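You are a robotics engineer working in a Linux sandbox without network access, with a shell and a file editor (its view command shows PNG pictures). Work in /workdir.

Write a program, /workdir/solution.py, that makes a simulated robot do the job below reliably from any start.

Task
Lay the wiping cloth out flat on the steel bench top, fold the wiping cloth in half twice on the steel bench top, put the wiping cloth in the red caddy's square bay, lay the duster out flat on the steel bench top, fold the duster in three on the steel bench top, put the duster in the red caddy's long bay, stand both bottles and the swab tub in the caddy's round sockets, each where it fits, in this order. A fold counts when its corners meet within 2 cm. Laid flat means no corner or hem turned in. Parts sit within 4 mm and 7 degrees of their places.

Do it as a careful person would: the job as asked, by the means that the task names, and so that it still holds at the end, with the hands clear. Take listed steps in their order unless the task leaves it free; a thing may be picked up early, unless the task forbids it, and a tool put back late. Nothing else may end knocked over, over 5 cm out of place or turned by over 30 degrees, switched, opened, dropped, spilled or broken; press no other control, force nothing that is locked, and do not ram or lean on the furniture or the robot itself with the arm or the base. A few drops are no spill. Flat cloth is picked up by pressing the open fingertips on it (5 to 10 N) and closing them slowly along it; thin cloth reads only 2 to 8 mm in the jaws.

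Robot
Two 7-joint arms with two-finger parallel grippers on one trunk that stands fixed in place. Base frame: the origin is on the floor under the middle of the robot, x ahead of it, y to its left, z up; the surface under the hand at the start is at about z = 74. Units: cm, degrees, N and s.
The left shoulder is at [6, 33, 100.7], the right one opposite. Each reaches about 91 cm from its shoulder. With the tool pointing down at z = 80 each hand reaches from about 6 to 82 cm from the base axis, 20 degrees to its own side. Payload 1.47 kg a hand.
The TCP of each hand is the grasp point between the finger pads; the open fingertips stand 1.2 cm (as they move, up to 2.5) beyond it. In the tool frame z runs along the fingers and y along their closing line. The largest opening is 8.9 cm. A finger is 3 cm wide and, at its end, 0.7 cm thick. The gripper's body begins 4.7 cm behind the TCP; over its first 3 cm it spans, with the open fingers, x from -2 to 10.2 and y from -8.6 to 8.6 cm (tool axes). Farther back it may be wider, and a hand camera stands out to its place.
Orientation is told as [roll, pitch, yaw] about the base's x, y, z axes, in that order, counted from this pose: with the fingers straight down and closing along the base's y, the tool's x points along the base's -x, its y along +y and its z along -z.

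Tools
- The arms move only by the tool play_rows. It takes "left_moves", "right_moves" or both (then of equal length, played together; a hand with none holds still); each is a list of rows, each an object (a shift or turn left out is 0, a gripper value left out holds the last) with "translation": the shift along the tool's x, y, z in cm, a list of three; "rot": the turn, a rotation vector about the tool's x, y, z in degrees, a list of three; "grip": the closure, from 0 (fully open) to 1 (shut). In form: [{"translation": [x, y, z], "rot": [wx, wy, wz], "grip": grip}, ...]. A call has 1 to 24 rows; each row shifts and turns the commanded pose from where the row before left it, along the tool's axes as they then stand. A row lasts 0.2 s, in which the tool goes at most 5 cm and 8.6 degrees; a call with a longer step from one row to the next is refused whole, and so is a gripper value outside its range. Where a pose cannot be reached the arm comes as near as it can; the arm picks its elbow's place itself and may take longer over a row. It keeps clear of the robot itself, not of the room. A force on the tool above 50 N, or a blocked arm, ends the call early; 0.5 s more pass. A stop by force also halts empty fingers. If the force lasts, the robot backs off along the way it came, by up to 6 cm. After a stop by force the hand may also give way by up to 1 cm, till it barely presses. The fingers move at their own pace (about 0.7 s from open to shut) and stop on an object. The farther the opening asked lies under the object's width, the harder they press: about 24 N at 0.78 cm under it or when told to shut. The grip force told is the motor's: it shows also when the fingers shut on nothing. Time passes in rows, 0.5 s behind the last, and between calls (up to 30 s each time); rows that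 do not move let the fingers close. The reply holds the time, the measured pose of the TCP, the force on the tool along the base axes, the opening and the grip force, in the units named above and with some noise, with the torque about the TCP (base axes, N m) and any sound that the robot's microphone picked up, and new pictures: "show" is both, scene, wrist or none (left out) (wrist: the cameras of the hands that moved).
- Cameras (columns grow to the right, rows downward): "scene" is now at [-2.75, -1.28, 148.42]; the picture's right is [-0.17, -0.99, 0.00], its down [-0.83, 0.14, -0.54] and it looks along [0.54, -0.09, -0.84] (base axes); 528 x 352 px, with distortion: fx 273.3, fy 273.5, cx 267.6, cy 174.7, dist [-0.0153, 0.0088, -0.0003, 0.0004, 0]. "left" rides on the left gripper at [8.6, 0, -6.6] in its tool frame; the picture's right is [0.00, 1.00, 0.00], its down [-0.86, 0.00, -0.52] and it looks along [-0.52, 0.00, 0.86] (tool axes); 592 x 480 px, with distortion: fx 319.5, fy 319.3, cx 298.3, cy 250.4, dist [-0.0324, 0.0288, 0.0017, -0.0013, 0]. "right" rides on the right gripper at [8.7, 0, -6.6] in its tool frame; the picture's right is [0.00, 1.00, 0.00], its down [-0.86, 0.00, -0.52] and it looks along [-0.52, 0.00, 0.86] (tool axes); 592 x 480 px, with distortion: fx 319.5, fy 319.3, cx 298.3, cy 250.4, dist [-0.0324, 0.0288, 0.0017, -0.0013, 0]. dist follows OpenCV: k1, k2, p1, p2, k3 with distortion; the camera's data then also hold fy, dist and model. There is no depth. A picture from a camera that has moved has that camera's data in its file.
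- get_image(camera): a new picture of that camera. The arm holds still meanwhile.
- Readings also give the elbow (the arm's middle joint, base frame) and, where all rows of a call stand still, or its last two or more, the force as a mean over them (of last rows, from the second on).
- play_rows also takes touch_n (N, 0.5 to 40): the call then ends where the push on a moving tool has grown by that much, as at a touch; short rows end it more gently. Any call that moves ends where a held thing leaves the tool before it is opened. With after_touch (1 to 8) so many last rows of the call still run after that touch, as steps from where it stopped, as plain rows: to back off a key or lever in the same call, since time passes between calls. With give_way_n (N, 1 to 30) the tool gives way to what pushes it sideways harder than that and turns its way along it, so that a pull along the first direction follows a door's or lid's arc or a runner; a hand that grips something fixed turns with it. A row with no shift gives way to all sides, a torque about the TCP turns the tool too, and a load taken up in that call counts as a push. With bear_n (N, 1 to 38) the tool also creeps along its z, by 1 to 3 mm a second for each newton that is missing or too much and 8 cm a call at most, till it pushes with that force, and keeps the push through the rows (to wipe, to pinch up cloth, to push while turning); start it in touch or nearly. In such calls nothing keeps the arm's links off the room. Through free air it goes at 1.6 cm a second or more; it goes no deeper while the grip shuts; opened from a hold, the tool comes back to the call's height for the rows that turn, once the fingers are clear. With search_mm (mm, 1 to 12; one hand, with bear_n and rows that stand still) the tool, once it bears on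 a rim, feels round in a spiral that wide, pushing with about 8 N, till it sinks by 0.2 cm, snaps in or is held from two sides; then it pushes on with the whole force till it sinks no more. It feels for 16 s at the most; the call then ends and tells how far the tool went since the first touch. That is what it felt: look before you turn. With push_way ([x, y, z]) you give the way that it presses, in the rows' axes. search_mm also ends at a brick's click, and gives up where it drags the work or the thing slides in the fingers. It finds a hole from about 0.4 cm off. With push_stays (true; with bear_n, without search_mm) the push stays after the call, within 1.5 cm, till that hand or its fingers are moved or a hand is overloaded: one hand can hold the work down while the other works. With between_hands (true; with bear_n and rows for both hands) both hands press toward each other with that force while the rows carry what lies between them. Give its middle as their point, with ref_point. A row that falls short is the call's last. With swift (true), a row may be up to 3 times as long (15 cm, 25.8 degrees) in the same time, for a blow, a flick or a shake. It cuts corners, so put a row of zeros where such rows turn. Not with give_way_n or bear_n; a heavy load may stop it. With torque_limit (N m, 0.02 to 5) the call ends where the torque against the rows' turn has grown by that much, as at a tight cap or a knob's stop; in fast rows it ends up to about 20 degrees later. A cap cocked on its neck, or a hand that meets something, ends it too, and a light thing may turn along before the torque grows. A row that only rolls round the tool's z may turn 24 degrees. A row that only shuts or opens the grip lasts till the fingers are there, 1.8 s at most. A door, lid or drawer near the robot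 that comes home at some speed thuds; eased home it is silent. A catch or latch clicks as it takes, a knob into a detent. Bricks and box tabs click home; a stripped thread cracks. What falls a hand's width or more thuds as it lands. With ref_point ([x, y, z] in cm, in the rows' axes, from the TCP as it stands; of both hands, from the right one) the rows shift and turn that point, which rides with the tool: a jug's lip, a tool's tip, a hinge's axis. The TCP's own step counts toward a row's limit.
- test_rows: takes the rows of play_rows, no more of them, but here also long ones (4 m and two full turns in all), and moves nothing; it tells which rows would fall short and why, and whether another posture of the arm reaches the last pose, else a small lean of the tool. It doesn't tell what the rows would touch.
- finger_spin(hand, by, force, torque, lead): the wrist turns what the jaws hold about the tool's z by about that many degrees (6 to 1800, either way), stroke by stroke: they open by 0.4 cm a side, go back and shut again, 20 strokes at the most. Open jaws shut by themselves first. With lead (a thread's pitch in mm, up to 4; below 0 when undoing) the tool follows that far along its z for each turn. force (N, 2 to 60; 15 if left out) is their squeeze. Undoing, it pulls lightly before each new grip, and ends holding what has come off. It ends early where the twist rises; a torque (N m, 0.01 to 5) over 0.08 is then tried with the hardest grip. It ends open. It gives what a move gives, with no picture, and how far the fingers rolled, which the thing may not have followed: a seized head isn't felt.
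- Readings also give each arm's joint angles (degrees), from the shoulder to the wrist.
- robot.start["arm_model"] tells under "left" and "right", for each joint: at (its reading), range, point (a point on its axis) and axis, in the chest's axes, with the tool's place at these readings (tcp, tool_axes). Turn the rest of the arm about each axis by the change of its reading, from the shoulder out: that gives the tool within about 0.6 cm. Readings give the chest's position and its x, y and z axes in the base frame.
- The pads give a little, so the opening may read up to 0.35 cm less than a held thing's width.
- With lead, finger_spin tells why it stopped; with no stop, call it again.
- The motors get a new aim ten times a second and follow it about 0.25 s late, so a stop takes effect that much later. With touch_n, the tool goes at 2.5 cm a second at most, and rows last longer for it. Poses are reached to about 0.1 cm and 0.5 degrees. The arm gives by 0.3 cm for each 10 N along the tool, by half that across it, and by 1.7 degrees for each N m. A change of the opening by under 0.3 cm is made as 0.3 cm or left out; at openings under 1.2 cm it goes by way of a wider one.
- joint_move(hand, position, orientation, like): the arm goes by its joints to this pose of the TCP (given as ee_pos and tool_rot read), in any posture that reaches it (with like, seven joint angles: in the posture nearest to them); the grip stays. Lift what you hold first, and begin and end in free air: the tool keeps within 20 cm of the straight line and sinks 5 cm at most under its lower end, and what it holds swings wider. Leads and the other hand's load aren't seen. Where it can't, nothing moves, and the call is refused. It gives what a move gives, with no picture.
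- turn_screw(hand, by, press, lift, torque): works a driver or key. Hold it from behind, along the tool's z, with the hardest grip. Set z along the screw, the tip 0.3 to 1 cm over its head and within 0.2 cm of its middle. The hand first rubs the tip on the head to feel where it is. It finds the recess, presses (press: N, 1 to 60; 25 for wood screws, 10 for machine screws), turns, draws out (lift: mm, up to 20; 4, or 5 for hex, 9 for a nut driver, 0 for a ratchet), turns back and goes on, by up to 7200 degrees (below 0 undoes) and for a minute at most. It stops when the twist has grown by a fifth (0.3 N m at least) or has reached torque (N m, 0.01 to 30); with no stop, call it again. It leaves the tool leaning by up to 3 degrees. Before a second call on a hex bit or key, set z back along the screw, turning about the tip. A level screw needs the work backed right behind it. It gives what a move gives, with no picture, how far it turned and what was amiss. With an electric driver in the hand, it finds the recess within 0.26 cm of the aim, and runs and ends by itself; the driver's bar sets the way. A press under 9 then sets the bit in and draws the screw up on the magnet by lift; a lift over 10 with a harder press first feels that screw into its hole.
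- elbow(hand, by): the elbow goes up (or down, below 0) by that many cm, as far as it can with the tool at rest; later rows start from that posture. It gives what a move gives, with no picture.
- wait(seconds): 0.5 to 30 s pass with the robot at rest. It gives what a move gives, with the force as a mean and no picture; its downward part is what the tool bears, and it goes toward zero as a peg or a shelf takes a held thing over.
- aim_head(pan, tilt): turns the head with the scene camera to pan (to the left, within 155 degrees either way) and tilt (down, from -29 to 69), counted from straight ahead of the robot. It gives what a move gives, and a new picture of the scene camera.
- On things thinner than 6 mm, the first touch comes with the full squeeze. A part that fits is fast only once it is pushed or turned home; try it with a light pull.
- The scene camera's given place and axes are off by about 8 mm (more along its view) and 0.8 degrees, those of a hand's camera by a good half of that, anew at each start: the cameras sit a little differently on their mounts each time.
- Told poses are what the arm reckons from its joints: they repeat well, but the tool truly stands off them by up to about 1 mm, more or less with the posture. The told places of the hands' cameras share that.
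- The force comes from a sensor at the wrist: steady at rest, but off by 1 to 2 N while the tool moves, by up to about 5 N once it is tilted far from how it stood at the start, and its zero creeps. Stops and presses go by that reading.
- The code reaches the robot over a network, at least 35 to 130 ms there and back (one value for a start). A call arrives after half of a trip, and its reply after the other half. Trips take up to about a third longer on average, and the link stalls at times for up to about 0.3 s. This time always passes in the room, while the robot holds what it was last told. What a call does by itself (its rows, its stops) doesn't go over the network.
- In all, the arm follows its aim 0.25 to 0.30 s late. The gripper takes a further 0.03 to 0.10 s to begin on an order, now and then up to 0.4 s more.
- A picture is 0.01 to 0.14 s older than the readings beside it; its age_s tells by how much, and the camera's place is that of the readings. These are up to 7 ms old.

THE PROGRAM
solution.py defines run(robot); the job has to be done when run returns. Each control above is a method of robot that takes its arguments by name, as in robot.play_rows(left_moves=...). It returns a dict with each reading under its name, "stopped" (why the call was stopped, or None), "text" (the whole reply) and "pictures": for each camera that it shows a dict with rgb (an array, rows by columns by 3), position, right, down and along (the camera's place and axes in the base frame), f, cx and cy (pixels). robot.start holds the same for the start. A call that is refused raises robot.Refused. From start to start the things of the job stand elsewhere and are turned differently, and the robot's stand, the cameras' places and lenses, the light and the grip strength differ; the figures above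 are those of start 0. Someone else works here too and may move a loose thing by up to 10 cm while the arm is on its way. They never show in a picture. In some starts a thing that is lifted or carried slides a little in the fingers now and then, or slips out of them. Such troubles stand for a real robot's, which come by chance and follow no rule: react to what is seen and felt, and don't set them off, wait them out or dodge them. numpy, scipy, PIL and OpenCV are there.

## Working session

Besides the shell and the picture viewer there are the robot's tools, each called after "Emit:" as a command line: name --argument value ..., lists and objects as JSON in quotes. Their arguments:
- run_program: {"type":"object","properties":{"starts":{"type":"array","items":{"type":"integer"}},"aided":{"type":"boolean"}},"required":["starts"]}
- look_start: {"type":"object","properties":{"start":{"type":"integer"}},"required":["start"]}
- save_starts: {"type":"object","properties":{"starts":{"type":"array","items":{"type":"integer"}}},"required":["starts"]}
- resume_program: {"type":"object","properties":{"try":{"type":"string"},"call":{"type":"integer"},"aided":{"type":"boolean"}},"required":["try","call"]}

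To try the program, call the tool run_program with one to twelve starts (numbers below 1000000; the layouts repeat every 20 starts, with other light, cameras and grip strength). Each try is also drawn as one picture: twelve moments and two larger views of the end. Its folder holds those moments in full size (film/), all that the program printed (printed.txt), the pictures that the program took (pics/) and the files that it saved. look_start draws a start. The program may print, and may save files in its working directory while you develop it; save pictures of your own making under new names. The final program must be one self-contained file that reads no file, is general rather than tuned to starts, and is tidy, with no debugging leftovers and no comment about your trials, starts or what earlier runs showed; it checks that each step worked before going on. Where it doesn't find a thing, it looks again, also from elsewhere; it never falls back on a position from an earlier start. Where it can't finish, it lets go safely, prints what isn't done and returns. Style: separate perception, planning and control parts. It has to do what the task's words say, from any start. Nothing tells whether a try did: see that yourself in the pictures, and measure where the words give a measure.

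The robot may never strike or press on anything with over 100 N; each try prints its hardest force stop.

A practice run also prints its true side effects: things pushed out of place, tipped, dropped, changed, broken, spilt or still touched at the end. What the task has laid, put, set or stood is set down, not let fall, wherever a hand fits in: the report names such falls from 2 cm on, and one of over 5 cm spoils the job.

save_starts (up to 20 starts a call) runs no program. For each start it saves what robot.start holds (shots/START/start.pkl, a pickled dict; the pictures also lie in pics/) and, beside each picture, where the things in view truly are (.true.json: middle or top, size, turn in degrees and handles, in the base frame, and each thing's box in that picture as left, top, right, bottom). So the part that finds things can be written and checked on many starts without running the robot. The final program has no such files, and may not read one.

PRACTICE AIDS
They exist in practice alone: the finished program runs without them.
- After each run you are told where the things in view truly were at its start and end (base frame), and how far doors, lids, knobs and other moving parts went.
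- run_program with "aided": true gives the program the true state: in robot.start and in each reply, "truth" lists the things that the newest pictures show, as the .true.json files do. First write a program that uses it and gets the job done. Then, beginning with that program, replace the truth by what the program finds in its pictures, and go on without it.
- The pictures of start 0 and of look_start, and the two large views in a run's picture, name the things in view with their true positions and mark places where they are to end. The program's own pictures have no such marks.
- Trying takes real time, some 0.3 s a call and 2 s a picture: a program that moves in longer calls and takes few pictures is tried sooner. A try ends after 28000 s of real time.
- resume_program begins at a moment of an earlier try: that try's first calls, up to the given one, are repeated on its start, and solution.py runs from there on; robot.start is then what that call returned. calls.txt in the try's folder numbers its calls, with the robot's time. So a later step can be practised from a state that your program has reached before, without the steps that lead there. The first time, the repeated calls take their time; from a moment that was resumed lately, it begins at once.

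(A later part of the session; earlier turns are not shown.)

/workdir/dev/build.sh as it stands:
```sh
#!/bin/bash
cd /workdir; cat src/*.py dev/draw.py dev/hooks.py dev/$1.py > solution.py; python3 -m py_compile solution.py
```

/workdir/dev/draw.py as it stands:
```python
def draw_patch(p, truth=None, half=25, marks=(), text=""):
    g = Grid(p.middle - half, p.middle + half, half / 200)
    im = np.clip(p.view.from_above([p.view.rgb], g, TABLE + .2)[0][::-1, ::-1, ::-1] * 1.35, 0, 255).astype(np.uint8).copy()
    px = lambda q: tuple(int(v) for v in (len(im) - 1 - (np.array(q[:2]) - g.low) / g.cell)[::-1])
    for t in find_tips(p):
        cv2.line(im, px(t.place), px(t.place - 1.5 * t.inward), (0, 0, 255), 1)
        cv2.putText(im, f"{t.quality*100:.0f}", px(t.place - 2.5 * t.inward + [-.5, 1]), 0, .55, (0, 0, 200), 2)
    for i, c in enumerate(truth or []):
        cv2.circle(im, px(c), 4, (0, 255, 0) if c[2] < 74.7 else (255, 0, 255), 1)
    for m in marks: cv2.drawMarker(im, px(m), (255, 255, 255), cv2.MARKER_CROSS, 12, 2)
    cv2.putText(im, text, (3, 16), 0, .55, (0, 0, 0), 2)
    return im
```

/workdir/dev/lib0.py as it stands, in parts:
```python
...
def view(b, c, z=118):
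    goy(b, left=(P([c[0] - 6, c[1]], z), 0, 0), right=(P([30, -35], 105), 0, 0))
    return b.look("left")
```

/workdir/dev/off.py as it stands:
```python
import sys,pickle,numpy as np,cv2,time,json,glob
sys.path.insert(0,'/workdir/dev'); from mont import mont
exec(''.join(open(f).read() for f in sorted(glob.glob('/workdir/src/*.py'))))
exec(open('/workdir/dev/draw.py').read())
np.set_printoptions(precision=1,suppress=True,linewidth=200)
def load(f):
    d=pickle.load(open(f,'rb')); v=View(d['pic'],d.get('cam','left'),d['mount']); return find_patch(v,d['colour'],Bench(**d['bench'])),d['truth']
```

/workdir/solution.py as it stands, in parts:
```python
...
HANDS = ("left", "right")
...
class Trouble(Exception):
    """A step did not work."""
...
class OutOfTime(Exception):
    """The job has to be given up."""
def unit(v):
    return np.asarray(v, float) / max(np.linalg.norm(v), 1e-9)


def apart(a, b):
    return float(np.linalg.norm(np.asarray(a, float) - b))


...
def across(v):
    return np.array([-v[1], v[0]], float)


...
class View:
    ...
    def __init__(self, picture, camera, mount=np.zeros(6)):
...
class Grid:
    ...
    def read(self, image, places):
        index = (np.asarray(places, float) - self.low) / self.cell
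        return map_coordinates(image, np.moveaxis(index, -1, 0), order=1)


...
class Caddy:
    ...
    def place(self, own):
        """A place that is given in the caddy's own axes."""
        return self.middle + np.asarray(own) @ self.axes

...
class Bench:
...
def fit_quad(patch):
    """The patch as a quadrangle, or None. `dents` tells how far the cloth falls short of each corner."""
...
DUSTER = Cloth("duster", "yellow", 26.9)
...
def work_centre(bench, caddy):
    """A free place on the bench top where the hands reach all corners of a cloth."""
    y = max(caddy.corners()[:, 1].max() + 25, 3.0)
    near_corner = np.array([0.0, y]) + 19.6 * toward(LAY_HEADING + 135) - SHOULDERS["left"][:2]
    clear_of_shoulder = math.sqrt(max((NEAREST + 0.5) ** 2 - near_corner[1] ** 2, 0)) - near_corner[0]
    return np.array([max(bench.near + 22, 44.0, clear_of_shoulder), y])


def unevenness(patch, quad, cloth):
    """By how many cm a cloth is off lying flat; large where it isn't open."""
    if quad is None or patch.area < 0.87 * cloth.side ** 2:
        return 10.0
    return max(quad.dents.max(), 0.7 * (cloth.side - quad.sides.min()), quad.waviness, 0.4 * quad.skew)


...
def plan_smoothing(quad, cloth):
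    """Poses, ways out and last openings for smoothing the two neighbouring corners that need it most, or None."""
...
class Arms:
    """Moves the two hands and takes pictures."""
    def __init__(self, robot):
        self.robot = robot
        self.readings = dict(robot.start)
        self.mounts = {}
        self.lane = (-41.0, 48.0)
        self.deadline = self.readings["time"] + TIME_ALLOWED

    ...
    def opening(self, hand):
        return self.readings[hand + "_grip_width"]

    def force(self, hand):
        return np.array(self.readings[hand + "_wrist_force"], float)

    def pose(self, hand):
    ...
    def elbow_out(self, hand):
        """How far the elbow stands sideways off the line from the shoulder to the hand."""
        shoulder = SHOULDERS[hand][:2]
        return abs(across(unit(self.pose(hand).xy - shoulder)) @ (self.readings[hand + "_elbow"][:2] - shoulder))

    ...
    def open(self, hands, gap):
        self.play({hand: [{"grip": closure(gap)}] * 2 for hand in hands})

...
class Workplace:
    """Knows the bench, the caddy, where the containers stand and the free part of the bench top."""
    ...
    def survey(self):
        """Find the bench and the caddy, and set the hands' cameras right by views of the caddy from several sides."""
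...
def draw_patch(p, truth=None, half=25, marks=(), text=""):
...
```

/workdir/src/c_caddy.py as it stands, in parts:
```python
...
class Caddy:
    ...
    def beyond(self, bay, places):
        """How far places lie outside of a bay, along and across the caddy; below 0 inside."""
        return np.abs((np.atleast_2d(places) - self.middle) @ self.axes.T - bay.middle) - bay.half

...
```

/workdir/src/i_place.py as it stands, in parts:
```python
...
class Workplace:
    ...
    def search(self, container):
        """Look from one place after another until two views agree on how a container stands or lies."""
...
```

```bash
        """Press on a cloth and push it along."""
        self._onto_cloth({hand: grip}, top)
''')
sub(P,'''    def tauten(self, longest):''','''    def empty_hands(self):
        """Lower whatever the hands hold until it rests, and let go of it."""
        holding = [hand for hand in HANDS if self.opening(hand) > 0.09 and self.readings[hand + "_finger_force"] > 8]
        if len(holding) == 2:
            self.follow([{hand: pose.raised_to(TABLE + 4) for hand, pose in self.poses().items()}], step=0.5, touch_n=4.0)
        for hand in holding:
            self.feel_down(hand, TABLE + 1.0, 4.0)
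            self.open([hand], min(self.opening(hand) + 3.0, WIDEST))
        self.follow([{hand: pose.raised_to(max(pose.tip[2], TRAVEL_HEIGHT)) for hand, pose in self.poses().items()}], step=2.5)

    def tauten(self, longest):''')

P='src/i_place.py'
sub(P,'''        arms.travel({"left": Pose(np.array([32.0, 45.0, 106.0]), 0.0), "right": Pose(np.array([35.0, -40.0, 106.0]), 0.0)})
        rough, bench = self.overview()
''','''        out_of_sight = {"left": np.array([32.0, 45.0, 106.0]), "right": np.array([35.0, -40.0, 106.0])}
        arms.move({hand: Pose(tip, middle_yaw(hand, tip) + np.clip(arms.pose(hand).yaw - middle_yaw(hand, tip), -150, 150))
                   for hand, tip in out_of_sight.items()})
        scene, rough, bench = self.overview()
''')
sub(P,'''        arms.mounts.update(mounts)
''','''        arms.mounts.update({**mounts, **fit_mount(scene, self.caddy)})
''')
sub(P,'''            seen = [xy for xy in (find_container(view, container, self.bench) for view in views) if xy is not None]
            if seen:
                self.containers[container] = min(seen, key=lambda xy: sum(apart(xy, other) for other in seen))
''','''            seen = list(filter(None, (find_standing(view, container, self.bench) for view in views)))
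            agreed = [one.foot for one, other in itertools.permutations(seen, 2) if one.agrees(other)]
            if agreed:
                self.containers[container] = np.median(agreed, axis=0)
''')
sub(P,'"""The caddy and the bench, roughly, from the head."""','"""A view from the head, and the caddy and the bench roughly as it shows them."""')
sub(P,'return rough, find_bench(scene, rough)','return scene, rough, find_bench(scene, rough)')
s=open(P).read(); a=s.index('    def locate('); b=s.index('    def look_at_caddy')
s=s[:a]+'''    def search(self, container):
        """Look from one place after another until two views agree on how a container stands or lies."""
        sightings = []
        for shift, lean in (((14, 8), 28), ((14, -8), 28), ((14, 22), 28), ((24, 8), 40), ((24, -8), 40), ((2, 0), 10),
                            ((4, 16), 10), ((4, 32), 10), ((20, 30), 35), ((4, -14), 10)):
            pose = Pose(at(self.caddy.middle + shift, TABLE + 30), 180, np.array([lean, 0.0]), WIDEST)
            self.arms.travel({"left": self.rest("left"), "right": pose})
            view = self.arms.look("right")
            new = list(filter(None, (find(view, container, self.bench) for find in (find_standing, find_lying))))
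            for sighting in new:
                if any(map(sighting.agrees, sightings)):
                    return sighting
            sightings += new
        raise Trouble(f"the {container.name} is not found")

    def free_spots(self):
        """Places near the middle of the bench top with nothing about them."""
        scene = self.arms.look("scene")
        spots = [self.centre + [dx, dy] for dy in (-10, -2, 6) for dx in (4, -4, 12)]
        return [spot for spot in spots if not shows_cloth(scene, spot, 9) and self.caddy.gap(spot)[0] > 10
                and all(apart(spot, other) > 13 for other in self.containers.values())]

    def caddy_has_moved(self):
        return caddy_has_moved(self.arms.look("scene"), self.caddy)

'''+s[b:]
s=s.replace('"""Find the caddy anew, as it may have been moved. Returns the view."""','"""Find the caddy anew, as it may have been moved."""').replace('                        return view\n','                        return\n')
a=s.index('    def socket(')
s=s[:a]+'''    def socket(self, container):
        """The middle of the floor of a container's socket: by its rim from close by, or else by the caddy's outline."""
        for _ in range(2):
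            near = self.caddy.place(container.socket)
            self.arms.travel({"left": self.rest("left"), "right": Pose(at(near - [4, 0], TRAVEL_HEIGHT), 180, gap=WIDEST)})
            view = self.arms.look("right")
            seen = find_socket(view, container, near, 0.8)
            if seen is not None and apart(seen, near) < 0.6 and not caddy_has_moved(view, self.caddy):
                return at(seen, CADDY_FLOOR)
            self.look_at_caddy()
        return at(self.caddy.place(container.socket), CADDY_FLOOR)
'''
open(P,'w').write(s)
E
cat > src/k_round.py <<'E'


class ContainerWork:
    """Moves the bottles and the tub with the right hand."""

    def __init__(self, arms, place):
        self.arms, self.place = arms, place

    def obstacles(self, but):
        return np.vstack([np.zeros((0, 3))] + [other.surface(at(xy, TABLE + 0.2))
                                               for other, xy in self.place.containers.items() if other != but])

    def find(self, container):
        """Where a container stands. It is looked for if that isn't known, and stood up if it lies."""
        for _ in range(6):
            if container in self.place.containers:
                return self.place.containers[container]
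            sighting = self.place.search(container)
            if sighting.way is None:
                self.place.containers[container] = sighting.foot
            else:
                self.stand_up(container, sighting)
        raise Trouble(f"the {container.name} can't be stood up")

    def clear_the_way(self):
        """Stand aside the containers that are in the way of the cloths, the nearest first."""
        place = self.place
        for _ in range(10):
            container = min(CONTAINERS, key=lambda container: apart(self.find(container), place.centre))
            if apart(self.find(container), place.centre) > CLOTH_ZONE:
                return
            others = [xy for other, xy in place.containers.items() if other != container]
            with contextlib.suppress(Setback):
                self.transfer(container, lambda start: parking_spots(start, others, place.bench, place.caddy, place.centre))
        raise Trouble(f"the {container.name} can't be moved out of the way")

    def seat(self, container):
        """Stand a container in its socket."""
        place = self.place
        for _ in range(7):
            if place.caddy.gap(self.find(container))[0] < 0 and self.is_seated(container):
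                return
            socket = place.socket(container)
            with contextlib.suppress(Setback):
                self.transfer(container, lambda start: [(socket, place.caddy.turn + np.array([90, 270]))])
        raise Trouble(f"the {container.name} doesn't stand in its socket")

    def is_seated(self, container):
        arms, place = self.arms, self.place
        for attempt in range(3):
            socket = at(place.caddy.place(container.socket), CADDY_FLOOR)
            yaw = arms.pose("right").yaw if attempt == 0 else 135 + 30 * attempt
            arms.travel({"right": Pose(at(socket, TRAVEL_HEIGHT + 1 + 2 * attempt), yaw, gap=WIDEST)})
            seen = find_standing(arms.look("right"), container, place.bench, socket)
            if seen is not None and apart(seen.foot, socket[:2]) < 0.75:
                return True
            if attempt == 0:
                place.look_at_caddy()
        place.containers.pop(container, None)
        return False

    def transfer(self, container, goals_from):
        arms = self.arms
        plan = self.take(container, goals_from)
        stopped = arms.follow([{"right": plan.path[0]}], step=1.2) or arms.follow([{"right": pose} for pose in plan.path])
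        arrived = not stopped and not self.place.caddy_has_moved() and self.set_down(container, plan.end)
        held = self.holds(container)
        if held and not arrived:
            self.put_back(container, plan)
        self.release(container)
        if not (held and arrived):
            raise Setback(f"the {container.name} " + ("had to be put back" if held else "slipped"))
        self.place.containers[container] = plan.goal[:2]

    def take(self, container, goals_from):
        """Grip a container after a last look from just above it. Returns the plan for moving it."""
        arms, place = self.arms, self.place
        for _ in range(6):
            start = self.find(container)
            plan = plan_transfer(container, start, goals_from(start), self.obstacles(container), place.caddy)
            clear = container.height - container.grip_height + 5.0
            arms.travel({"left": place.rest("left"), "right": plan.grip.moved(up=clear)})
            seen = find_standing(arms.look("right"), container, place.bench, at(start, TABLE))
            if seen is None:
                del place.containers[container]
                continue
            place.containers[container] = seen.foot
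            if apart(seen.foot, start) > 1.0:
                continue
            plan.grip = plan.grip.moved(seen.foot - start)
            arms.move({"right": plan.grip.moved(up=clear - 1.5)})
            if not arms.follow([{"right": plan.grip}], step=0.5, touch_n=6.0) and self.grip(container):
                return plan
            self.release(container)
        raise Trouble(f"the {container.name} can't be gripped")

    def grip(self, container):
        self.arms.open(["right"], 2 * container.radius - 1.2)
        return self.holds(container)

    def holds(self, container):
        return abs(self.arms.opening("right") - 2 * container.radius) < 0.6

    def set_down(self, container, end):
        """Lower a held container until it stands. Where it meets a socket's rim, try a little to each side."""
        arms, end = self.arms, end.but(gap=None)
        for shift in [(0, 0)] + [0.35 * toward(angle) for angle in range(0, 360, 60)]:
            here = arms.pose("right")
            if not self.holds(container) or arms.follow([{"right": here.moved(up=0.6)}] * any(shift)
                                                        + [{"right": end.moved(shift).raised_to(here.tip[2] + 0.6 * any(shift))}]):
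                return False
            if arms.feel_down("right", end.tip[2] - 1.2) < end.tip[2] + 2.45:
                return True
        return False

    def put_back(self, container, plan):
        here = self.arms.pose("right")
        reached = int(np.argmin([apart(pose.xy, here.xy) for pose in plan.path]))
        way_back = [here.raised_to(max(here.tip[2], plan.path[reached].tip[2]))] + plan.path[reached::-1]
        self.arms.follow([{"right": pose} for pose in way_back], step=2.0)
        self.set_down(container, plan.grip)

    def release(self, container):
        self.arms.open(["right"], 2 * container.radius + 1.8)
        self.arms.rise(["right"], max(TRAVEL_HEIGHT - self.arms.pose("right").tip[2], 1.0))
        self.place.containers.pop(container, None)

    def stand_up(self, container, lying):
        """Take a lying container to a free spot and turn it upright, or at least the right way round for that."""
        arms, place = self.arms, self.place
        obstacles = np.vstack([self.obstacles(container), place.caddy.surface()])
        grip, end = plan_righting(container, lying, place.free_spots(), obstacles)
        arms.travel({"left": place.rest("left"), "right": grip.moved(up=7)})
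        if arms.feel_down("right", grip.tip[2] - 1.5, 4.0) < grip.tip[2] + 0.8:
            arms.rise(["right"], 0.25)
            if self.grip(container):
                above = [pose.raised_to(TABLE + 19) for pose in (arms.pose("right"), end)]
                arms.follow([{"right": pose} for pose in above + [end.moved(up=3.5)]], step=2.5, turn=5.0)
                if self.holds(container):
                    arms.feel_down("right", end.tip[2] - 2.0)
        self.release(container)
E
cat > src/j_cloth.py <<'E'


class ClothWork:
    """Flattens, folds and stows one cloth."""

    def __init__(self, arms, place, cloth):
        self.arms, self.place, self.cloth = arms, place, cloth
        self.whereabouts = self.doubted = None
        self.released, self.misses = [], 0

    def put_away(self):
        """Lay the cloth flat, fold it and put it in its bay; begin anew where a fold doesn't hold."""
        for _ in range(5):
            with contextlib.suppress(Setback):
                return self.stow(self.fold(*self.lay_flat()))
        raise Trouble(f"the {self.cloth.name} doesn't stay folded")

    def fold(self, patch, quad):
        raise NotImplementedError

    def see(self, height=50.0):
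        """The whole cloth, seen from above."""
        arms, place = self.arms, self.place
        for attempt in range(6):
            if self.whereabouts is None:
                patch = find_patch(arms.look("scene"), self.cloth.colour, place.bench, 1.0)
                self.whereabouts = (place.centre, place.caddy.middle)[attempt % 2] if patch is None else patch.middle
            hand, other = HANDS if self.whereabouts[1] > place.centre[1] - 20 else HANDS[::-1]
            yaw = (270, 180, 180, 120)[2 * (hand == "right") + attempt // 2 % 2]
            arms.travel({hand: view_pose(hand, self.whereabouts, yaw, height), other: place.rest(other)})
            patch = find_patch(arms.look(hand), self.cloth.colour, place.bench, 0.2 if hand == "left" else 0.9)
            self.whereabouts = None if patch is None else patch.box()[0]
            if patch is not None and patch.whole:
                return patch
            height = min(height + 5, 55)
        raise Trouble(f"the {self.cloth.name} is not in view")

    def approach(self, grips, patch):
        """Bring the hands over their grips. Tells whether the cloth still lies as it was seen."""
        waiting = {hand: self.place.rest(hand) for hand in HANDS if hand not in grips}
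        self.arms.travel({**waiting, **{hand: pose.raised_to(TABLE + 9) for hand, pose in grips.items()}})
        hand = next(iter(grips))
        seen_twice = self.doubted is not None and apart(self.doubted, patch.middle) < 0.8
        unmoved = seen_twice or lies_as_seen(patch, self.arms.look(hand), self.cloth.colour, grips[hand].xy)
        self.doubted = None if unmoved else patch.middle
        return unmoved

    def carry(self, waypoints, **options):
        """Move with the cloth. Where that fails or a hand loses it, lay it down and give the step up."""
        hands = list(waypoints[0])
        stopped = "the cloth slipped" if not self.arms.hold_cloth(hands) else self.arms.follow(waypoints, **options)
        if stopped or not self.arms.hold_cloth(hands):
            self.put_down(hands)
            raise Setback(f"the {self.cloth.name} had to be put down: {stopped or 'it slipped'}")

    def put_down(self, hands):
        """Lay whatever these hands still hold on the free bench top."""
        arms, centre = self.arms, self.place.centre
        holding = [hand for hand in hands if arms.hold_cloth([hand])]
        self.whereabouts, self.released = None, []
        if len(holding) == 1 and arms.pose(holding[0]).tip[2] > TABLE + 6:
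            hand = holding[0]
            other = HANDS[hand == "left"]
            arms.follow([{other: aside(other, arms.pose(other)).but(gap=WIDEST)}])
            way, yaw = toward(90 if hand == "left" else -90), arms.pose(hand).yaw
            path = drawing_path(centre + 11 * way, way, self.cloth.side, 2.0)
            arms.follow([{hand: Pose(point, yaw)} for point in [at(arms.pose(hand).xy, path[0][2])] + path], step=3)
        elif holding:
            arms.follow([carried(arms.poses(holding), at(centre, arms.pose(holding[0]).tip[2])),
                         carried(arms.poses(holding), at(centre + [8, 0], TABLE + 1.0))] if len(holding) == 2 else
                        [{holding[0]: arms.pose(holding[0]).moved(up=-0.1)}], step=3)
        if holding:
            arms.let_go(holding, 5.0)

    def move_aside(self):
        """Slide the cloth off the free part of the bench top."""
        bench, centre = self.place.bench, self.place.centre
        for _ in range(5):
            patch = self.see(42.0)
            if np.hypot(*(patch.outline - centre).T).min() > 26:
                return
            self.slide_to(patch, np.array([bench.near + 36, bench.left - 14]))
        raise Trouble(f"the {self.cloth.name} can't be moved out of the way")

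    def slide_to(self, patch, spot):
        """Push the cloth to a spot by the part of it that goes first."""
        shift = spot - patch.middle
        shift *= min(1.0, 28 / apart(shift, 0))
        inner = patch.inner_places(2.5)
        lead = inner[np.argmax((inner - patch.middle) @ unit(shift) - 0.5 * np.abs((inner - patch.middle) @ across(unit(shift))))]
        for hand in HANDS:
            grips = easiest_grips({hand: [pose for pose in pinch_poses(hand, lead, shift, 1.5)
                                          if in_reach(hand, pose.moved(shift, up=3))]})
            if grips:
                if self.approach(grips, patch):
                    self.arms.slide(hand, grips[hand], shift)
                    self.whereabouts = patch.middle + shift
                return
        raise Trouble(f"the {self.cloth.name} is out of reach")

    def lay_flat(self):
        """Spread and smooth the cloth until it lies flat. Returns its patch and quad."""
        stroked, stale, widest, last = [], 0, 0.0, 10.0
        for attempt in range(32):
            patch = self.see()
            quad = fit_quad(patch)
            off, rounds = unevenness(patch, quad, self.cloth), len(stroked) // 2
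            if off < 0.6 + 0.12 * rounds + 0.025 * attempt and apart(patch.middle, self.place.centre) < 12:
                return patch, quad
            stale = 0 if patch.area > 1.08 * widest else stale + 1
            widest = max(widest, patch.area)
            gaining = rounds < 2 or (rounds < 5 and off < max(last - 0.25, 1.3))
            smoothing = 0.6 < off < 5 and gaining and plan_smoothing(patch, quad, self.cloth, stroked)
            last = off
            if self.place.caddy.gap(patch.outline).min() < 0.5:
                self.fetch(patch)
            elif smoothing:
                stroked += self.smooth(patch, *smoothing)
                continue
            elif stale > 2 and patch.area < 0.6 * self.cloth.side ** 2:
                self.shake_loose(patch, attempt)
                stale, widest = 0, 0.0
            else:
                with contextlib.suppress(Setback):
                    self.open_further(patch, quad, off < 5 or self.cloth.limp and patch.area > 0.42 * self.cloth.side ** 2)
            stroked = []
        raise Trouble(f"the {self.cloth.name} doesn't lie flat")

    def smooth(self, patch, strokes, poses):
        """Stroke two corners outward. Returns the corners that were stroked."""
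        if not self.approach(poses, patch):
            return []
        self.arms.smooth(poses, {hand: stroke.way for hand, stroke in strokes.items()},
                         {hand: stroke.gap for hand, stroke in strokes.items()}, 7.0, pull=0.6)
        return [stroke.corner for stroke in strokes.values()]

    def open_further(self, patch, quad, flip):
        centre, pairs = self.place.centre, ranked_pairs(patch, quad, self.cloth, self.released)
        astray = apart(patch.middle, centre) > 10
        for worth, a, b in pairs:
            if worth < (0.7 if astray else 0.0) * pairs[0][0] or astray and patch.area < 0.28 * self.cloth.side ** 2:
                break
            plan = plan_spread(patch, a, b, centre, TIP_NIPS[self.misses % len(TIP_NIPS)], flip)
            if plan:
                return self.spread(plan) if self.approach(plan.grips, patch) else None
        return self.slide_to(patch, centre) if astray else self.shake_loose(patch, 0)

    def spread(self, plan):
        """Pinch two tips, let the cloth hang taut between them and draw it out over the bench."""
        arms, centre, side = self.arms, self.place.centre, self.cloth.side
        if not arms.pinch(plan.grips, plan.nip.force, slack=0.8,
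                          shifts={hand: inward * plan.nip.shift for hand, inward in plan.inward.items()}):
            self.stroke_free(plan)
            self.released, self.misses = [], self.misses + 1
            return
        self.misses, self.whereabouts = 0, centre
        held, line = arms.poses(), toward(LAY_HEADING + 90)
        swing = wrap(heading(line) - heading(held["left"].xy - held["right"].xy))
        span = max(apart(held["left"].xy, held["right"].xy) - 0.8, 10.5)
        yaws = {hand: pose.yaw + swing for hand, pose in held.items()}
        self.carry([{hand: pose.moved(up=14) for hand, pose in held.items()}], step=2.0)
        self.carry([carried(arms.poses(), at(centre, TABLE + 19), swing / 2),
                    side_by_side(at(centre, TABLE + 20), line, span, yaws)], step=3)
        span = arms.tauten(math.sqrt(2) * side - 2)
        for share in (1.0, 0.6, 0.3, 0.0):
            yaws = {hand: pose.yaw + swing + share * (plan.turns[hand] - swing) for hand, pose in held.items()}
            if hands_room(side_by_side(at(centre, TABLE), line, span, yaws)) > 1.5:
                break
        hang = side - 1.5 if span < side - 1 else 0.75 * side
        path = [side_by_side(point, line, span, yaws)
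                for point in drawing_path(centre + plan.way * (hang / 2 - 1.5), plan.way, hang, 6.5)]
        self.carry([side_by_side(at(centre, TABLE + hang), line, span, yaws), *path[:1] * 4], step=3)
        self.carry(path[1:], step=2.2)
        self.released = [pose.xy for pose in arms.poses().values()]
        if plan.flip:
            arms.open(HANDS, 3.0)
            arms.follow([{hand: pose.moved(plan.way * 4.5, up=-0.2) for hand, pose in arms.poses().items()}], step=1.0)
            arms.rise(HANDS)
        else:
            self.stroke_free(plan)

    def stroke_free(self, plan):
        """Let go of two pinched tips by stroking them outward."""
        poses = self.arms.poses()
        outward = {hand: toward(heading(-plan.inward[hand]) + pose.yaw - plan.grips[hand].yaw) for hand, pose in poses.items()}
        self.arms.smooth(poses, outward, dict.fromkeys(HANDS, 6.8), 5.0)

    def shake_loose(self, patch, choice):
        """Lift the top layer alone near a tip, so that folds fall out, and lay the cloth down again."""
        tips = find_tips(patch)
        for tip in tips[choice % max(len(tips), 1):] + tips:
            grips = easiest_grips({"left": pinch_poses("left", tip.place + 4.0 * tip.inward, tip.inward, 4.0)})
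            if grips:
                if self.approach(grips, patch):
                    if self.arms.pinch(grips, 7.0, TABLE + 0.5):
                        self.arms.rise(["left"], 28.0)
                    self.put_down(["left"])
                return
        self.slide_to(patch, self.place.centre + [1, 0])

    def fetch(self, patch):
        """Take the cloth out of or off the caddy and lay it on the free bench top."""
        arms, caddy = self.arms, self.place.caddy
        grips = easiest_grips({"right": pinch_poses("right", spot_between_walls(patch, caddy), toward(caddy.turn), 4.5)})
        if grips is None:
            raise Trouble(f"the {self.cloth.name} is out of reach")
        arms.travel({"left": self.place.rest("left"), "right": grips["right"].raised_to(RIM + 4)})
        if arms.pinch(grips, 9.0, arms.feel_down("right", TABLE + 0.3)) and arms.opening("right") < 2.5:
            arms.rise(["right"], self.cloth.side + 3)
            self.put_down(["right"])
        else:
            arms.let_go(["right"], 5.0)

    def take_by_line(self, patch, quad, share, way, layers):
        """Pinch a ridge along a fold line.

        Returns the line's middle, the way across it, the cloth's length that way and the width of the pinch."""
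        arms = self.arms
        for nip in RIDGE_NIPS[layers]:
            first, second, way, length = fold_line(quad, share, way)
            grips = line_grips(first, second, nip)
            if grips is None:
                raise Setback(f"the fold line of the {self.cloth.name} is out of reach")
            if self.approach(grips, patch):
                arms.pinch(grips, nip.force, TABLE + 0.25 * layers)
                low, high = (0.09, 0.8) if layers == 1 else (0.35, 2.0)
                if all(low < arms.opening(hand) < high for hand in HANDS):
                    return (first + second) / 2, way, length, nip.gap
                arms.unpinch(HANDS, nip.gap + 1.0, nip.force)
            patch = self.see()
            quad = fit_quad(patch)
            if quad is None:
                break
        raise Setback(f"the {self.cloth.name} can't be taken along its fold line")

    def see_folded(self, length, width):
        """The cloth and its quad, if it lies folded to this size."""
        patch = self.see(44.0)
        quad = fit_quad(patch)
        if fold_error(quad, length, width) > FOLD_TOLERANCE:
            raise Setback(f"the corners of the {self.cloth.name} don't meet")
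        return patch, quad

    def stow(self, patch):
        """Put the folded cloth in its bay."""
        place, bay = self.place, self.cloth.bay
        for _ in range(5):
            if place.caddy_has_moved():
                place.look_at_caddy()
            if place.caddy.gap(patch.outline).min() > 0.5:
                with contextlib.suppress(Setback):
                    self.lay_in_bay(patch)
            elif place.caddy.beyond(bay, patch.outline).max() < 2.5:
                self.nudge_into_bay(patch)
            else:
                break
            patch = self.see_folded(*self.cloth.folded)[0]
            if self.is_in_bay(patch):
                return
        raise Setback(f"the {self.cloth.name} doesn't lie in the {bay.name}")

    def is_in_bay(self, patch):
        return self.place.caddy.beyond(self.cloth.bay, patch.outline).max() < 0.4

    def lay_in_bay(self, patch):
        """Take the folded cloth by its near edge, let it hang and lay it into its bay."""
        arms, place, nip = self.arms, self.place, self.cloth.lip
        target, way = place.caddy.place(self.cloth.bay.middle), toward(place.caddy.turn + 180)
        grips, out, length, turn = plan_stow(patch, nip, target, way)
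        if not self.approach(grips, patch):
            return
        arms.pinch(grips, nip.force, TABLE + 0.8)
        held, hang = arms.pose("right"), length - nip.inset - nip.gap / 2

        def laying(middle, floor):
            path = drawing_path(middle + way * (hang - length / 2 + 0.8), way, hang, 1.0, floor + 0.3)
            return [{"right": Pose(point, held.yaw + turn)} for point in [at(path[0], TABLE + hang + 7)] + path[:1] * 4 + path[1:]]

        self.carry([{"right": held.moved(-out * hang * 0.3, up=hang * 0.6)},
                    {"right": held.moved(-out * hang * 0.7, up=hang + 7)}], step=1.5)
        self.carry(laying(target, CADDY_FLOOR)[:1], step=2.2, turn=5)
        self.whereabouts, floor = (place.centre, TABLE) if place.caddy_has_moved() else (target, CADDY_FLOOR)
        self.carry(laying(self.whereabouts, floor), step=1.2)
        arms.let_go(["right"], 3.2)

    def nudge_into_bay(self, patch):
        """Push a cloth that rests on a wall of its bay toward the bay's middle."""
        caddy, middle = self.place.caddy, patch.box()[0]
        shift = caddy.place(self.cloth.bay.middle) - middle
        grips = easiest_grips({"right": pinch_poses("right", middle + unit(shift), toward(caddy.turn), 1.5)})
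        if grips and self.approach(grips, patch):
            self.arms.slide("right", grips["right"], shift, CADDY_FLOOR + 1.0)


class WipingClothWork(ClothWork):

    def fold(self, patch, quad):
        side = self.cloth.side
        self.halve(patch, quad, toward(LAY_HEADING - 90), 1)
        self.halve(*self.see_folded(side, side / 2), toward(LAY_HEADING + 180), 2)
        return self.see_folded(*self.cloth.folded)[0]

    def halve(self, patch, quad, way, layers):
        """Lift the cloth along its middle, so that the halves hang together, and lay them down."""
        middle, now, length, gap = self.take_by_line(patch, quad, 0.5, way, layers)
        swing = wrap(heading(way) - heading(now))
        swing, way = (swing, way) if abs(swing) > 12 else (0.0, now)
        held, hang = self.arms.poses(), (length - gap) / 2
        start = self.place.centre - way * (hang / 2 + 5 - gap / 4)
        path = [(0, hang + 2.5)] * 6 + [(0.7, hang + 1.2), (2.5, hang - 0.5), (hang + 3, 1.2 + 0.3 * layers),
                                        (hang + 5, 0.5 + 0.3 * layers)]
        self.carry([carried(held, at(middle, TABLE + hang + 2.5))], step=1.6)
        self.carry([carried(held, at(start, TABLE + hang + 2.5), swing)], step=1.5, turn=3)
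        self.carry([carried(held, at(start + way * along, TABLE + z), swing) for along, z in path], step=1.2)
        self.arms.let_go(HANDS, 3.5)
        self.whereabouts = self.place.centre


class DusterWork(ClothWork):

    def fold(self, patch, quad):
        """Lift the cloth along a third and carry that ridge over to the far hem."""
        middle, way, length, gap = self.take_by_line(patch, quad, 1 / 3, toward(LAY_HEADING - 90), 1)
        held, flap = self.arms.poses(), length / 3 - gap / 2
        hinge = middle + way * flap
        path = [(flap * math.cos(angle), (flap + 0.6) * math.sin(angle) + 0.9)
                for angle in np.radians([150, 120, 100, 90, 90, 90, 75, 60, 45, 30, 15, 0])]
        self.carry([carried(held, at(hinge + way * along, TABLE + z)) for along, z in path], step=1.1)
        self.arms.let_go(HANDS, 3.5)
        self.whereabouts = middle + way * length / 2
        return self.see_folded(*self.cloth.folded)[0]
E
cat > src/l_job.py <<'E'


def attempt(arms, action, times=3):
    """Do a step; after a trouble, empty the hands and go at it again."""
    for left in reversed(range(times)):
        try:
            return action()
        except Trouble:
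            if not left:
                raise
            arms.empty_hands()


def run(robot):
    arms = Arms(robot)
    place = Workplace(arms)
    containers = ContainerWork(arms, place)
    wiping_cloth, duster = WipingClothWork(arms, place, WIPING_CLOTH), DusterWork(arms, place, DUSTER)
    steps = [("find the bench and the caddy", place.survey),
             ("stand the bottles and the tub out of the way", containers.clear_the_way),
             ("slide the duster out of the way", duster.move_aside),
             ("flatten, fold and stow the wiping cloth", wiping_cloth.put_away),
             ("flatten, fold and stow the duster", duster.put_away)]
    steps += [(f"stand the {container.name} in its socket", functools.partial(containers.seat, container))
              for container in CONTAINERS]
    try:
        while steps:
            attempt(arms, steps[0][1])
            del steps[0]
    except (Trouble, OutOfTime) as trouble:
        print(f"Stopped: {trouble}. Not done: {'; '.join(name for name, _ in steps)}.")
    arms.deadline = math.inf
    with contextlib.suppress(Trouble):
        arms.empty_hands()
        if place.centre is not None:
            arms.travel({hand: place.rest(hand) for hand in HANDS})
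E
sed -i 's/^import itertools/import functools\nimport itertools/' src/a_head.py
```

```text
(no output)
```

```bash
cd /workdir && cp dev/hooks.py dev/hooks_029.py && cat > dev/hooks.py <<'E'


# ---- dev hooks
import time as _time, pickle as _pickle, os as _os, traceback as _tb
np.set_printoptions(precision=1, suppress=True, linewidth=200)
_LOG = open("log.txt", "w"); _T0 = _time.time(); _N = [0]; _A = [None]; _os.makedirs("dbg", exist_ok=True)
def log(*a):
    s = _A[0].readings if _A[0] else {}
    print(f"[{_N[0]}] t={s.get('time', 0):.0f} r={_time.time() - _T0:.0f}", *a, file=_LOG, flush=True)
def truth(name):
    for t in _A[0].readings.get("truth") or []:
        if t["name"] == name: return t
REAL_LIMIT = [3000]; VERBOSE = [0]
_call = Arms.call
def _logged(self, tool, **k):
    if _time.time() - _T0 > REAL_LIMIT[0] + (150 if self.deadline == math.inf else 0): log("WATCHDOG"); raise OutOfTime("watchdog")
    _before = self.readings["time"]
    _A[0] = self; rep = _call(self, tool, **k); _N[0] += 1
    for cam, pic in rep.get("pictures", {}).items(): self.last_picture = pic
    extra = [l for l in rep["text"].split("\n") if not l.startswith(("left_", "right_", "time", "chest", "head")) and "joints allow" not in l]
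    extra = [l for l in extra if not l.startswith(("hardest press", "stops so far"))]
    if tool == "joint_move" and (VERBOSE[0] or np.abs(np.array(k["like"]) - rep[k["hand"] + "_joint angles"]).max() > 30): log("joint_move", k["hand"], np.array(k["like"]), np.array(rep[k["hand"] + "_joint angles"]), f"{rep['time'] - _before:.1f}s out {self.elbow_out(k['hand']):.1f}")
    if "touch_n" in k and "as much as was asked;" in str(rep.get("stopped")): return rep
    if extra and tool not in ("get_image", "wait") and "bear_n" not in k: log("   !", " | ".join(extra)[:260])
    elif rep.get("stopped"): log("   ! stopped", rep["stopped"])
    return rep
Arms.call = _logged
def _after(cls, name, report):
    f = getattr(cls, name)
    def g(self, *a, **k):
        r = f(self, *a, **k); report(self, r, *a, **k); return r
    setattr(cls, name, g)
def _before(cls, name, report=None):
    f = getattr(cls, name)
    def g(self, *a, **k):
        log(">", name, *(report(self, *a, **k) if report else ())); return f(self, *a, **k)
    setattr(cls, name, g)
def _tinit(self, *a): Exception.__init__(self, *a); log("RAISE", type(self).__name__, *a)
Trouble.__init__ = _tinit
def state(tag, hands=HANDS):
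    a = _A[0]
    log(tag, *[f"| {h[0]} tip {a.pose(h).tip} yaw {a.pose(h).yaw:.0f} F {a.force(h)} w {a.opening(h)}" for h in hands])
_after(Arms, "follow", lambda s, r, wp, *a, **k: r and "touch_n" not in k and state("   follow: " + str(r)[:60] + " goal " + str({h: (p.tip, round(p.yaw)) for h, p in wp[-1].items()}), list(wp[0])))
_after(Arms, "pinch", lambda s, r, grips, *a, **k: log("pinched", a[:1], [s.opening(h) for h in grips]))
_after(Arms, "tauten", lambda s, r, *a: log(f"taut {r:.1f}", s.opening("left"), s.opening("right")))
_after(Arms, "feel_down", lambda s, r, hand, z, *a: log(f"felt {r - z:.2f} over the lowest", s.opening(hand)))
def corner_errors(t, q):
    C = np.array(t["own_corners"]); return np.array([np.hypot(*(q.corners - c[:2]).T).min() for c in C]), C[:, 2] - 74
_LAST = {}
def _seen(self, p, *a, **k):
    t = truth(self.cloth.name) or {}; q = fit_quad(p)
    log("SEE", self.cloth.colour, f"area {p.area / self.cloth.side ** 2:.2f}", "open", t.get("lies_open"), "top", t.get("top_z"),
        f"sides {q.sides} dents {q.dents} wav {q.waviness:.1f} skew {q.skew:.1f}" if q else "", f"short {corner_errors(t, q)[0]}" if q and t and t.get("lies_open", 0) > .88 else "")
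    _pickle.dump(dict(pic=self.arms.last_picture, cam=p.view.camera, mount=self.arms.mounts.get(p.view.camera), truth=t, colour=self.cloth.colour, bench=vars(self.place.bench)), open(f"dbg/{_N[0]:04d}.pkl", "wb"))
    _LAST.update(p=p, t=t, n=_N[0]); show()
_after(ClothWork, "see", _seen)
def show(marks=()):
    p, t = _LAST["p"], _LAST["t"]
    cv2.imwrite(f"dbg/{_LAST['n']:04d}.png", draw_patch(p, t.get("own_corners"), marks=marks, text=f"{_os.getcwd().split('start')[-1]}:{_LAST['n']} {t.get('lies_open')}"))
def _approached(self, r, grips, patch):
    show([g.xy for g in grips.values()])
    if not r: log("MOVED")
_after(ClothWork, "approach", _approached)
_after(Workplace, "survey", lambda s, r: _pickle.dump(dict(mounts=s.arms.mounts, bench=vars(s.bench), caddy=vars(s.caddy), containers={c.name: xy for c, xy in s.containers.items()}), open("dbg/survey.sv", "wb")))
_after(Workplace, "caddy_has_moved", lambda s, r: r and log("CADDY MOVED", truth("caddy")))
_after(Workplace, "search", lambda s, r, c: log("searched", c.name[:3], r, truth(c.name)))
_after(ContainerWork, "is_seated", lambda s, r, c: log("SEATED" if r else "NOT SEATED", c.name[:3]))
_fold_error = fold_error
def fold_error(quad, length, width):
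    r = _fold_error(quad, length, width); judge(f"{r:.2f}", "duster" if width < 10 else "wiping cloth"); return r
_after(ClothWork, "is_in_bay", lambda s, r, p: log("IN BAY" if r else "NOT IN BAY", s.place.caddy.beyond(s.cloth.bay, p.outline).max(0)))
_after(ClothWork, "lay_flat", lambda s, r: log("FLAT", s.cloth.colour, _LAST["t"] and (_LAST["t"].get("lies_open"), *corner_errors(_LAST["t"], r[1]))))
for _n in ("shake_loose", "put_down", "slide_to", "fetch", "lay_in_bay", "nudge_into_bay"): _before(ClothWork, _n)
_before(ClothWork, "smooth", lambda s, p, strokes, poses: [f"{k.need:.1f}" for k in strokes.values()])
_before(ClothWork, "spread", lambda s, plan: (plan.nip.inset, "flip" * plan.flip))
for _n in ("transfer", "put_back", "stand_up"): _before(ContainerWork, _n, lambda s, c, *a: (c.name[:3],))
_before(Arms, "empty_hands"); _before(Workplace, "look_at_caddy")
_fc = find_standing
def find_standing(view, container, bench, near=None):
    r = _fc(view, container, bench, near); t = truth(container.name)
    if _A[0] and _N[0] > 30 and np.allclose(_A[0].last_picture["position"], view.told_place):
        if r is None or t and apart(r.foot, t["centre"][:2]) > 0.4 or near is not None and apart(r.foot, near[:2]) > 0.7: log("  find", container.name[:3], r and r.foot, "expected", near, "true", t and (t["centre"], t["tilt"]))
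        _pickle.dump(dict(pic=_A[0].last_picture, cam=view.camera, mount=_A[0].mounts.get(view.camera), truth=t, name=container.name, bench=vars(bench), near=near), open(f"dbg/c{_N[0]:04d}.pk", "wb"))
    return r
def guarded(f, *a, **k):
    try: return f(*a, **k)
    except Trouble as e: pass
    except OutOfTime: raise
    except Exception: log(_tb.format_exc())
def start_number():
    import re; return int(re.search(r"start(\d+)", _os.getcwd()).group(1))
def resumed(robot, run):
    arms = Arms(robot); _A[0] = arms; place = Workplace(arms)
    d = _pickle.load(open(f"/workdir/runs/{run}_start{start_number()}/dbg/survey.sv", "rb"))
    arms.mounts.update(d["mounts"]); place.bench = b = Bench(**d["bench"]); place.caddy = Caddy(**d["caddy"])
    arms.lane = (b.right + 5, b.left - 3); place.centre = work_centre(b, place.caddy)
    return arms, place
whole_job = run
def run(robot):
    global _T0; _T0 = _time.time()
    try: guarded(main, robot)
    except OutOfTime: pass
    log("END")
def judge(tag, name):
    t = truth(name)
    if not t: return log("JUDGE", tag)
    C = np.array(t["own_corners"]); D = np.linalg.norm(C[:, None] - C[None], axis=2)
    if name == "duster":
        k = 0 if D[0, 1] > D[0, 3] else 1; C = np.roll(C, -k, 0); u = unit((C[1] - C[0] + C[2] - C[3])[:2]); v = across(u)
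        log("JUDGE", tag, f"len {D[k, (k + 1) % 4]:.1f} {D[(k + 2) % 4, (k + 3) % 4]:.1f} across", np.abs([(C[3] - C[0])[:2] @ v, (C[2] - C[1])[:2] @ v]), "along", np.array([(C[3] - C[0])[:2] @ u, (C[2] - C[1])[:2] @ u]), "z", C[:, 2] - 74)
    else: log("JUDGE", tag, "pairs", np.array([D[0, 1], D[2, 3], D[0, 3], D[1, 2], D[0, 2], D[1, 3]]), "z", C[:, 2] - 74)
E
cat > dev/n3.py <<'E'
REAL_LIMIT[0] = 2900
def main(robot):
    whole_job(robot)
E
dev/build.sh n3; python3 -m pyflakes solution.py 2>/dev/null | head; python3 - <<'E'
exec(open('/workdir/dev/off.py').read())
L=pickle.load(open('/workdir/dev/layouts.pkl','rb')); print(type(L), L[0] if not isinstance(L,dict) else list(L.items())[0])
# offline checks of smoothing plan on the hem pictures
for r,s,n in (('029',26,226),('029',26,247),('029',26,269),('029',26,291),('029',26,313),('029',38,162),('029',22,157)):
    p,t=load(f'/workdir/runs/{r}_start{s}/dbg/{n:04d}.pkl'); q=fit_quad(p)
    pl=plan_smoothing(p,q,DUSTER,[]); print(s,n,round(unevenness(p,q,DUSTER),1),'mid',q.middle,pl and [(k.corner,k.start,k.way,round(k.need,1)) for k in pl[0].values()])
E
```

```text
<class 'dict'> (0, {'bench': array([ 56., -10.]), 'caddy': array([ 40.5, -44.5]), 'degreaser bottle': array([ 67.1, -54.5]), 'swab tub': array([ 69.4, -25.1]), 'primer bottle': array([ 79.9, -36.3])})
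26 226 3.7 mid [52.4  4.5] [(array([59.6, 19.7]), array([53.3, 13.8]), array([0.9, 0.5]), np.float64(27.6)), (array([66.6, -4.7]), array([59.3, -3. ]), array([1., 0.]), np.float64(16.4))]
26 247 2.9 mid [47.8  4.3] [(array([63.8, -4.4]), array([58.5, -1.5]), array([ 0.9, -0.5]), np.float64(0.8)), (array([ 42.1, -11.7]), array([46.4, -5.5]), array([-0.8, -0.7]), np.float64(16.7))]
26 269 3.4 mid [50.6  4.5] [(array([56.5, 20.7]), array([51.1, 14.4]), array([0.8, 0.6]), np.float64(23.7)), (array([66.1, -4. ]), array([59.3, -2.9]), array([1. , 0.1]), np.float64(11.4))]
26 291 2.6 mid [49.3  3.1] [(array([33.3, 11.3]), array([40. , 10.3]), array([-1. , -0.1]), np.float64(10.1)), (array([ 43.4, -13.6]), array([47.8, -8. ]), array([-0.8, -0.6]), np.float64(13.6))]
26 313 3.2 mid [50.8  2.2] [(array([55.6, 19.9]), array([51.7, 14.4]), array([0.8, 0.6]), np.float64(8.4)), (array([66.4, -4.6]), array([58.4, -4. ]), array([1. , 0.2]), np.float64(21.3))]
38 162 2.1 mid [54.4  3.2] [(array([72.3, -3.1]), array([66.6, -1.1]), array([ 0.9, -0.3]), np.float64(0.8)), (array([ 48.2, -14.1]), array([50.4, -8. ]), array([-0.3, -0.9]), np.float64(4.8))]
22 157 1.9 mid [49.9 27.8] [(array([55.1, 45.2]), array([53.4, 39.5]), array([0.3, 1. ]), np.float64(3.7)), (array([31.7, 33.7]), array([37.4, 31.8]), array([-1. ,  0.3]), np.float64(0.7))]
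```

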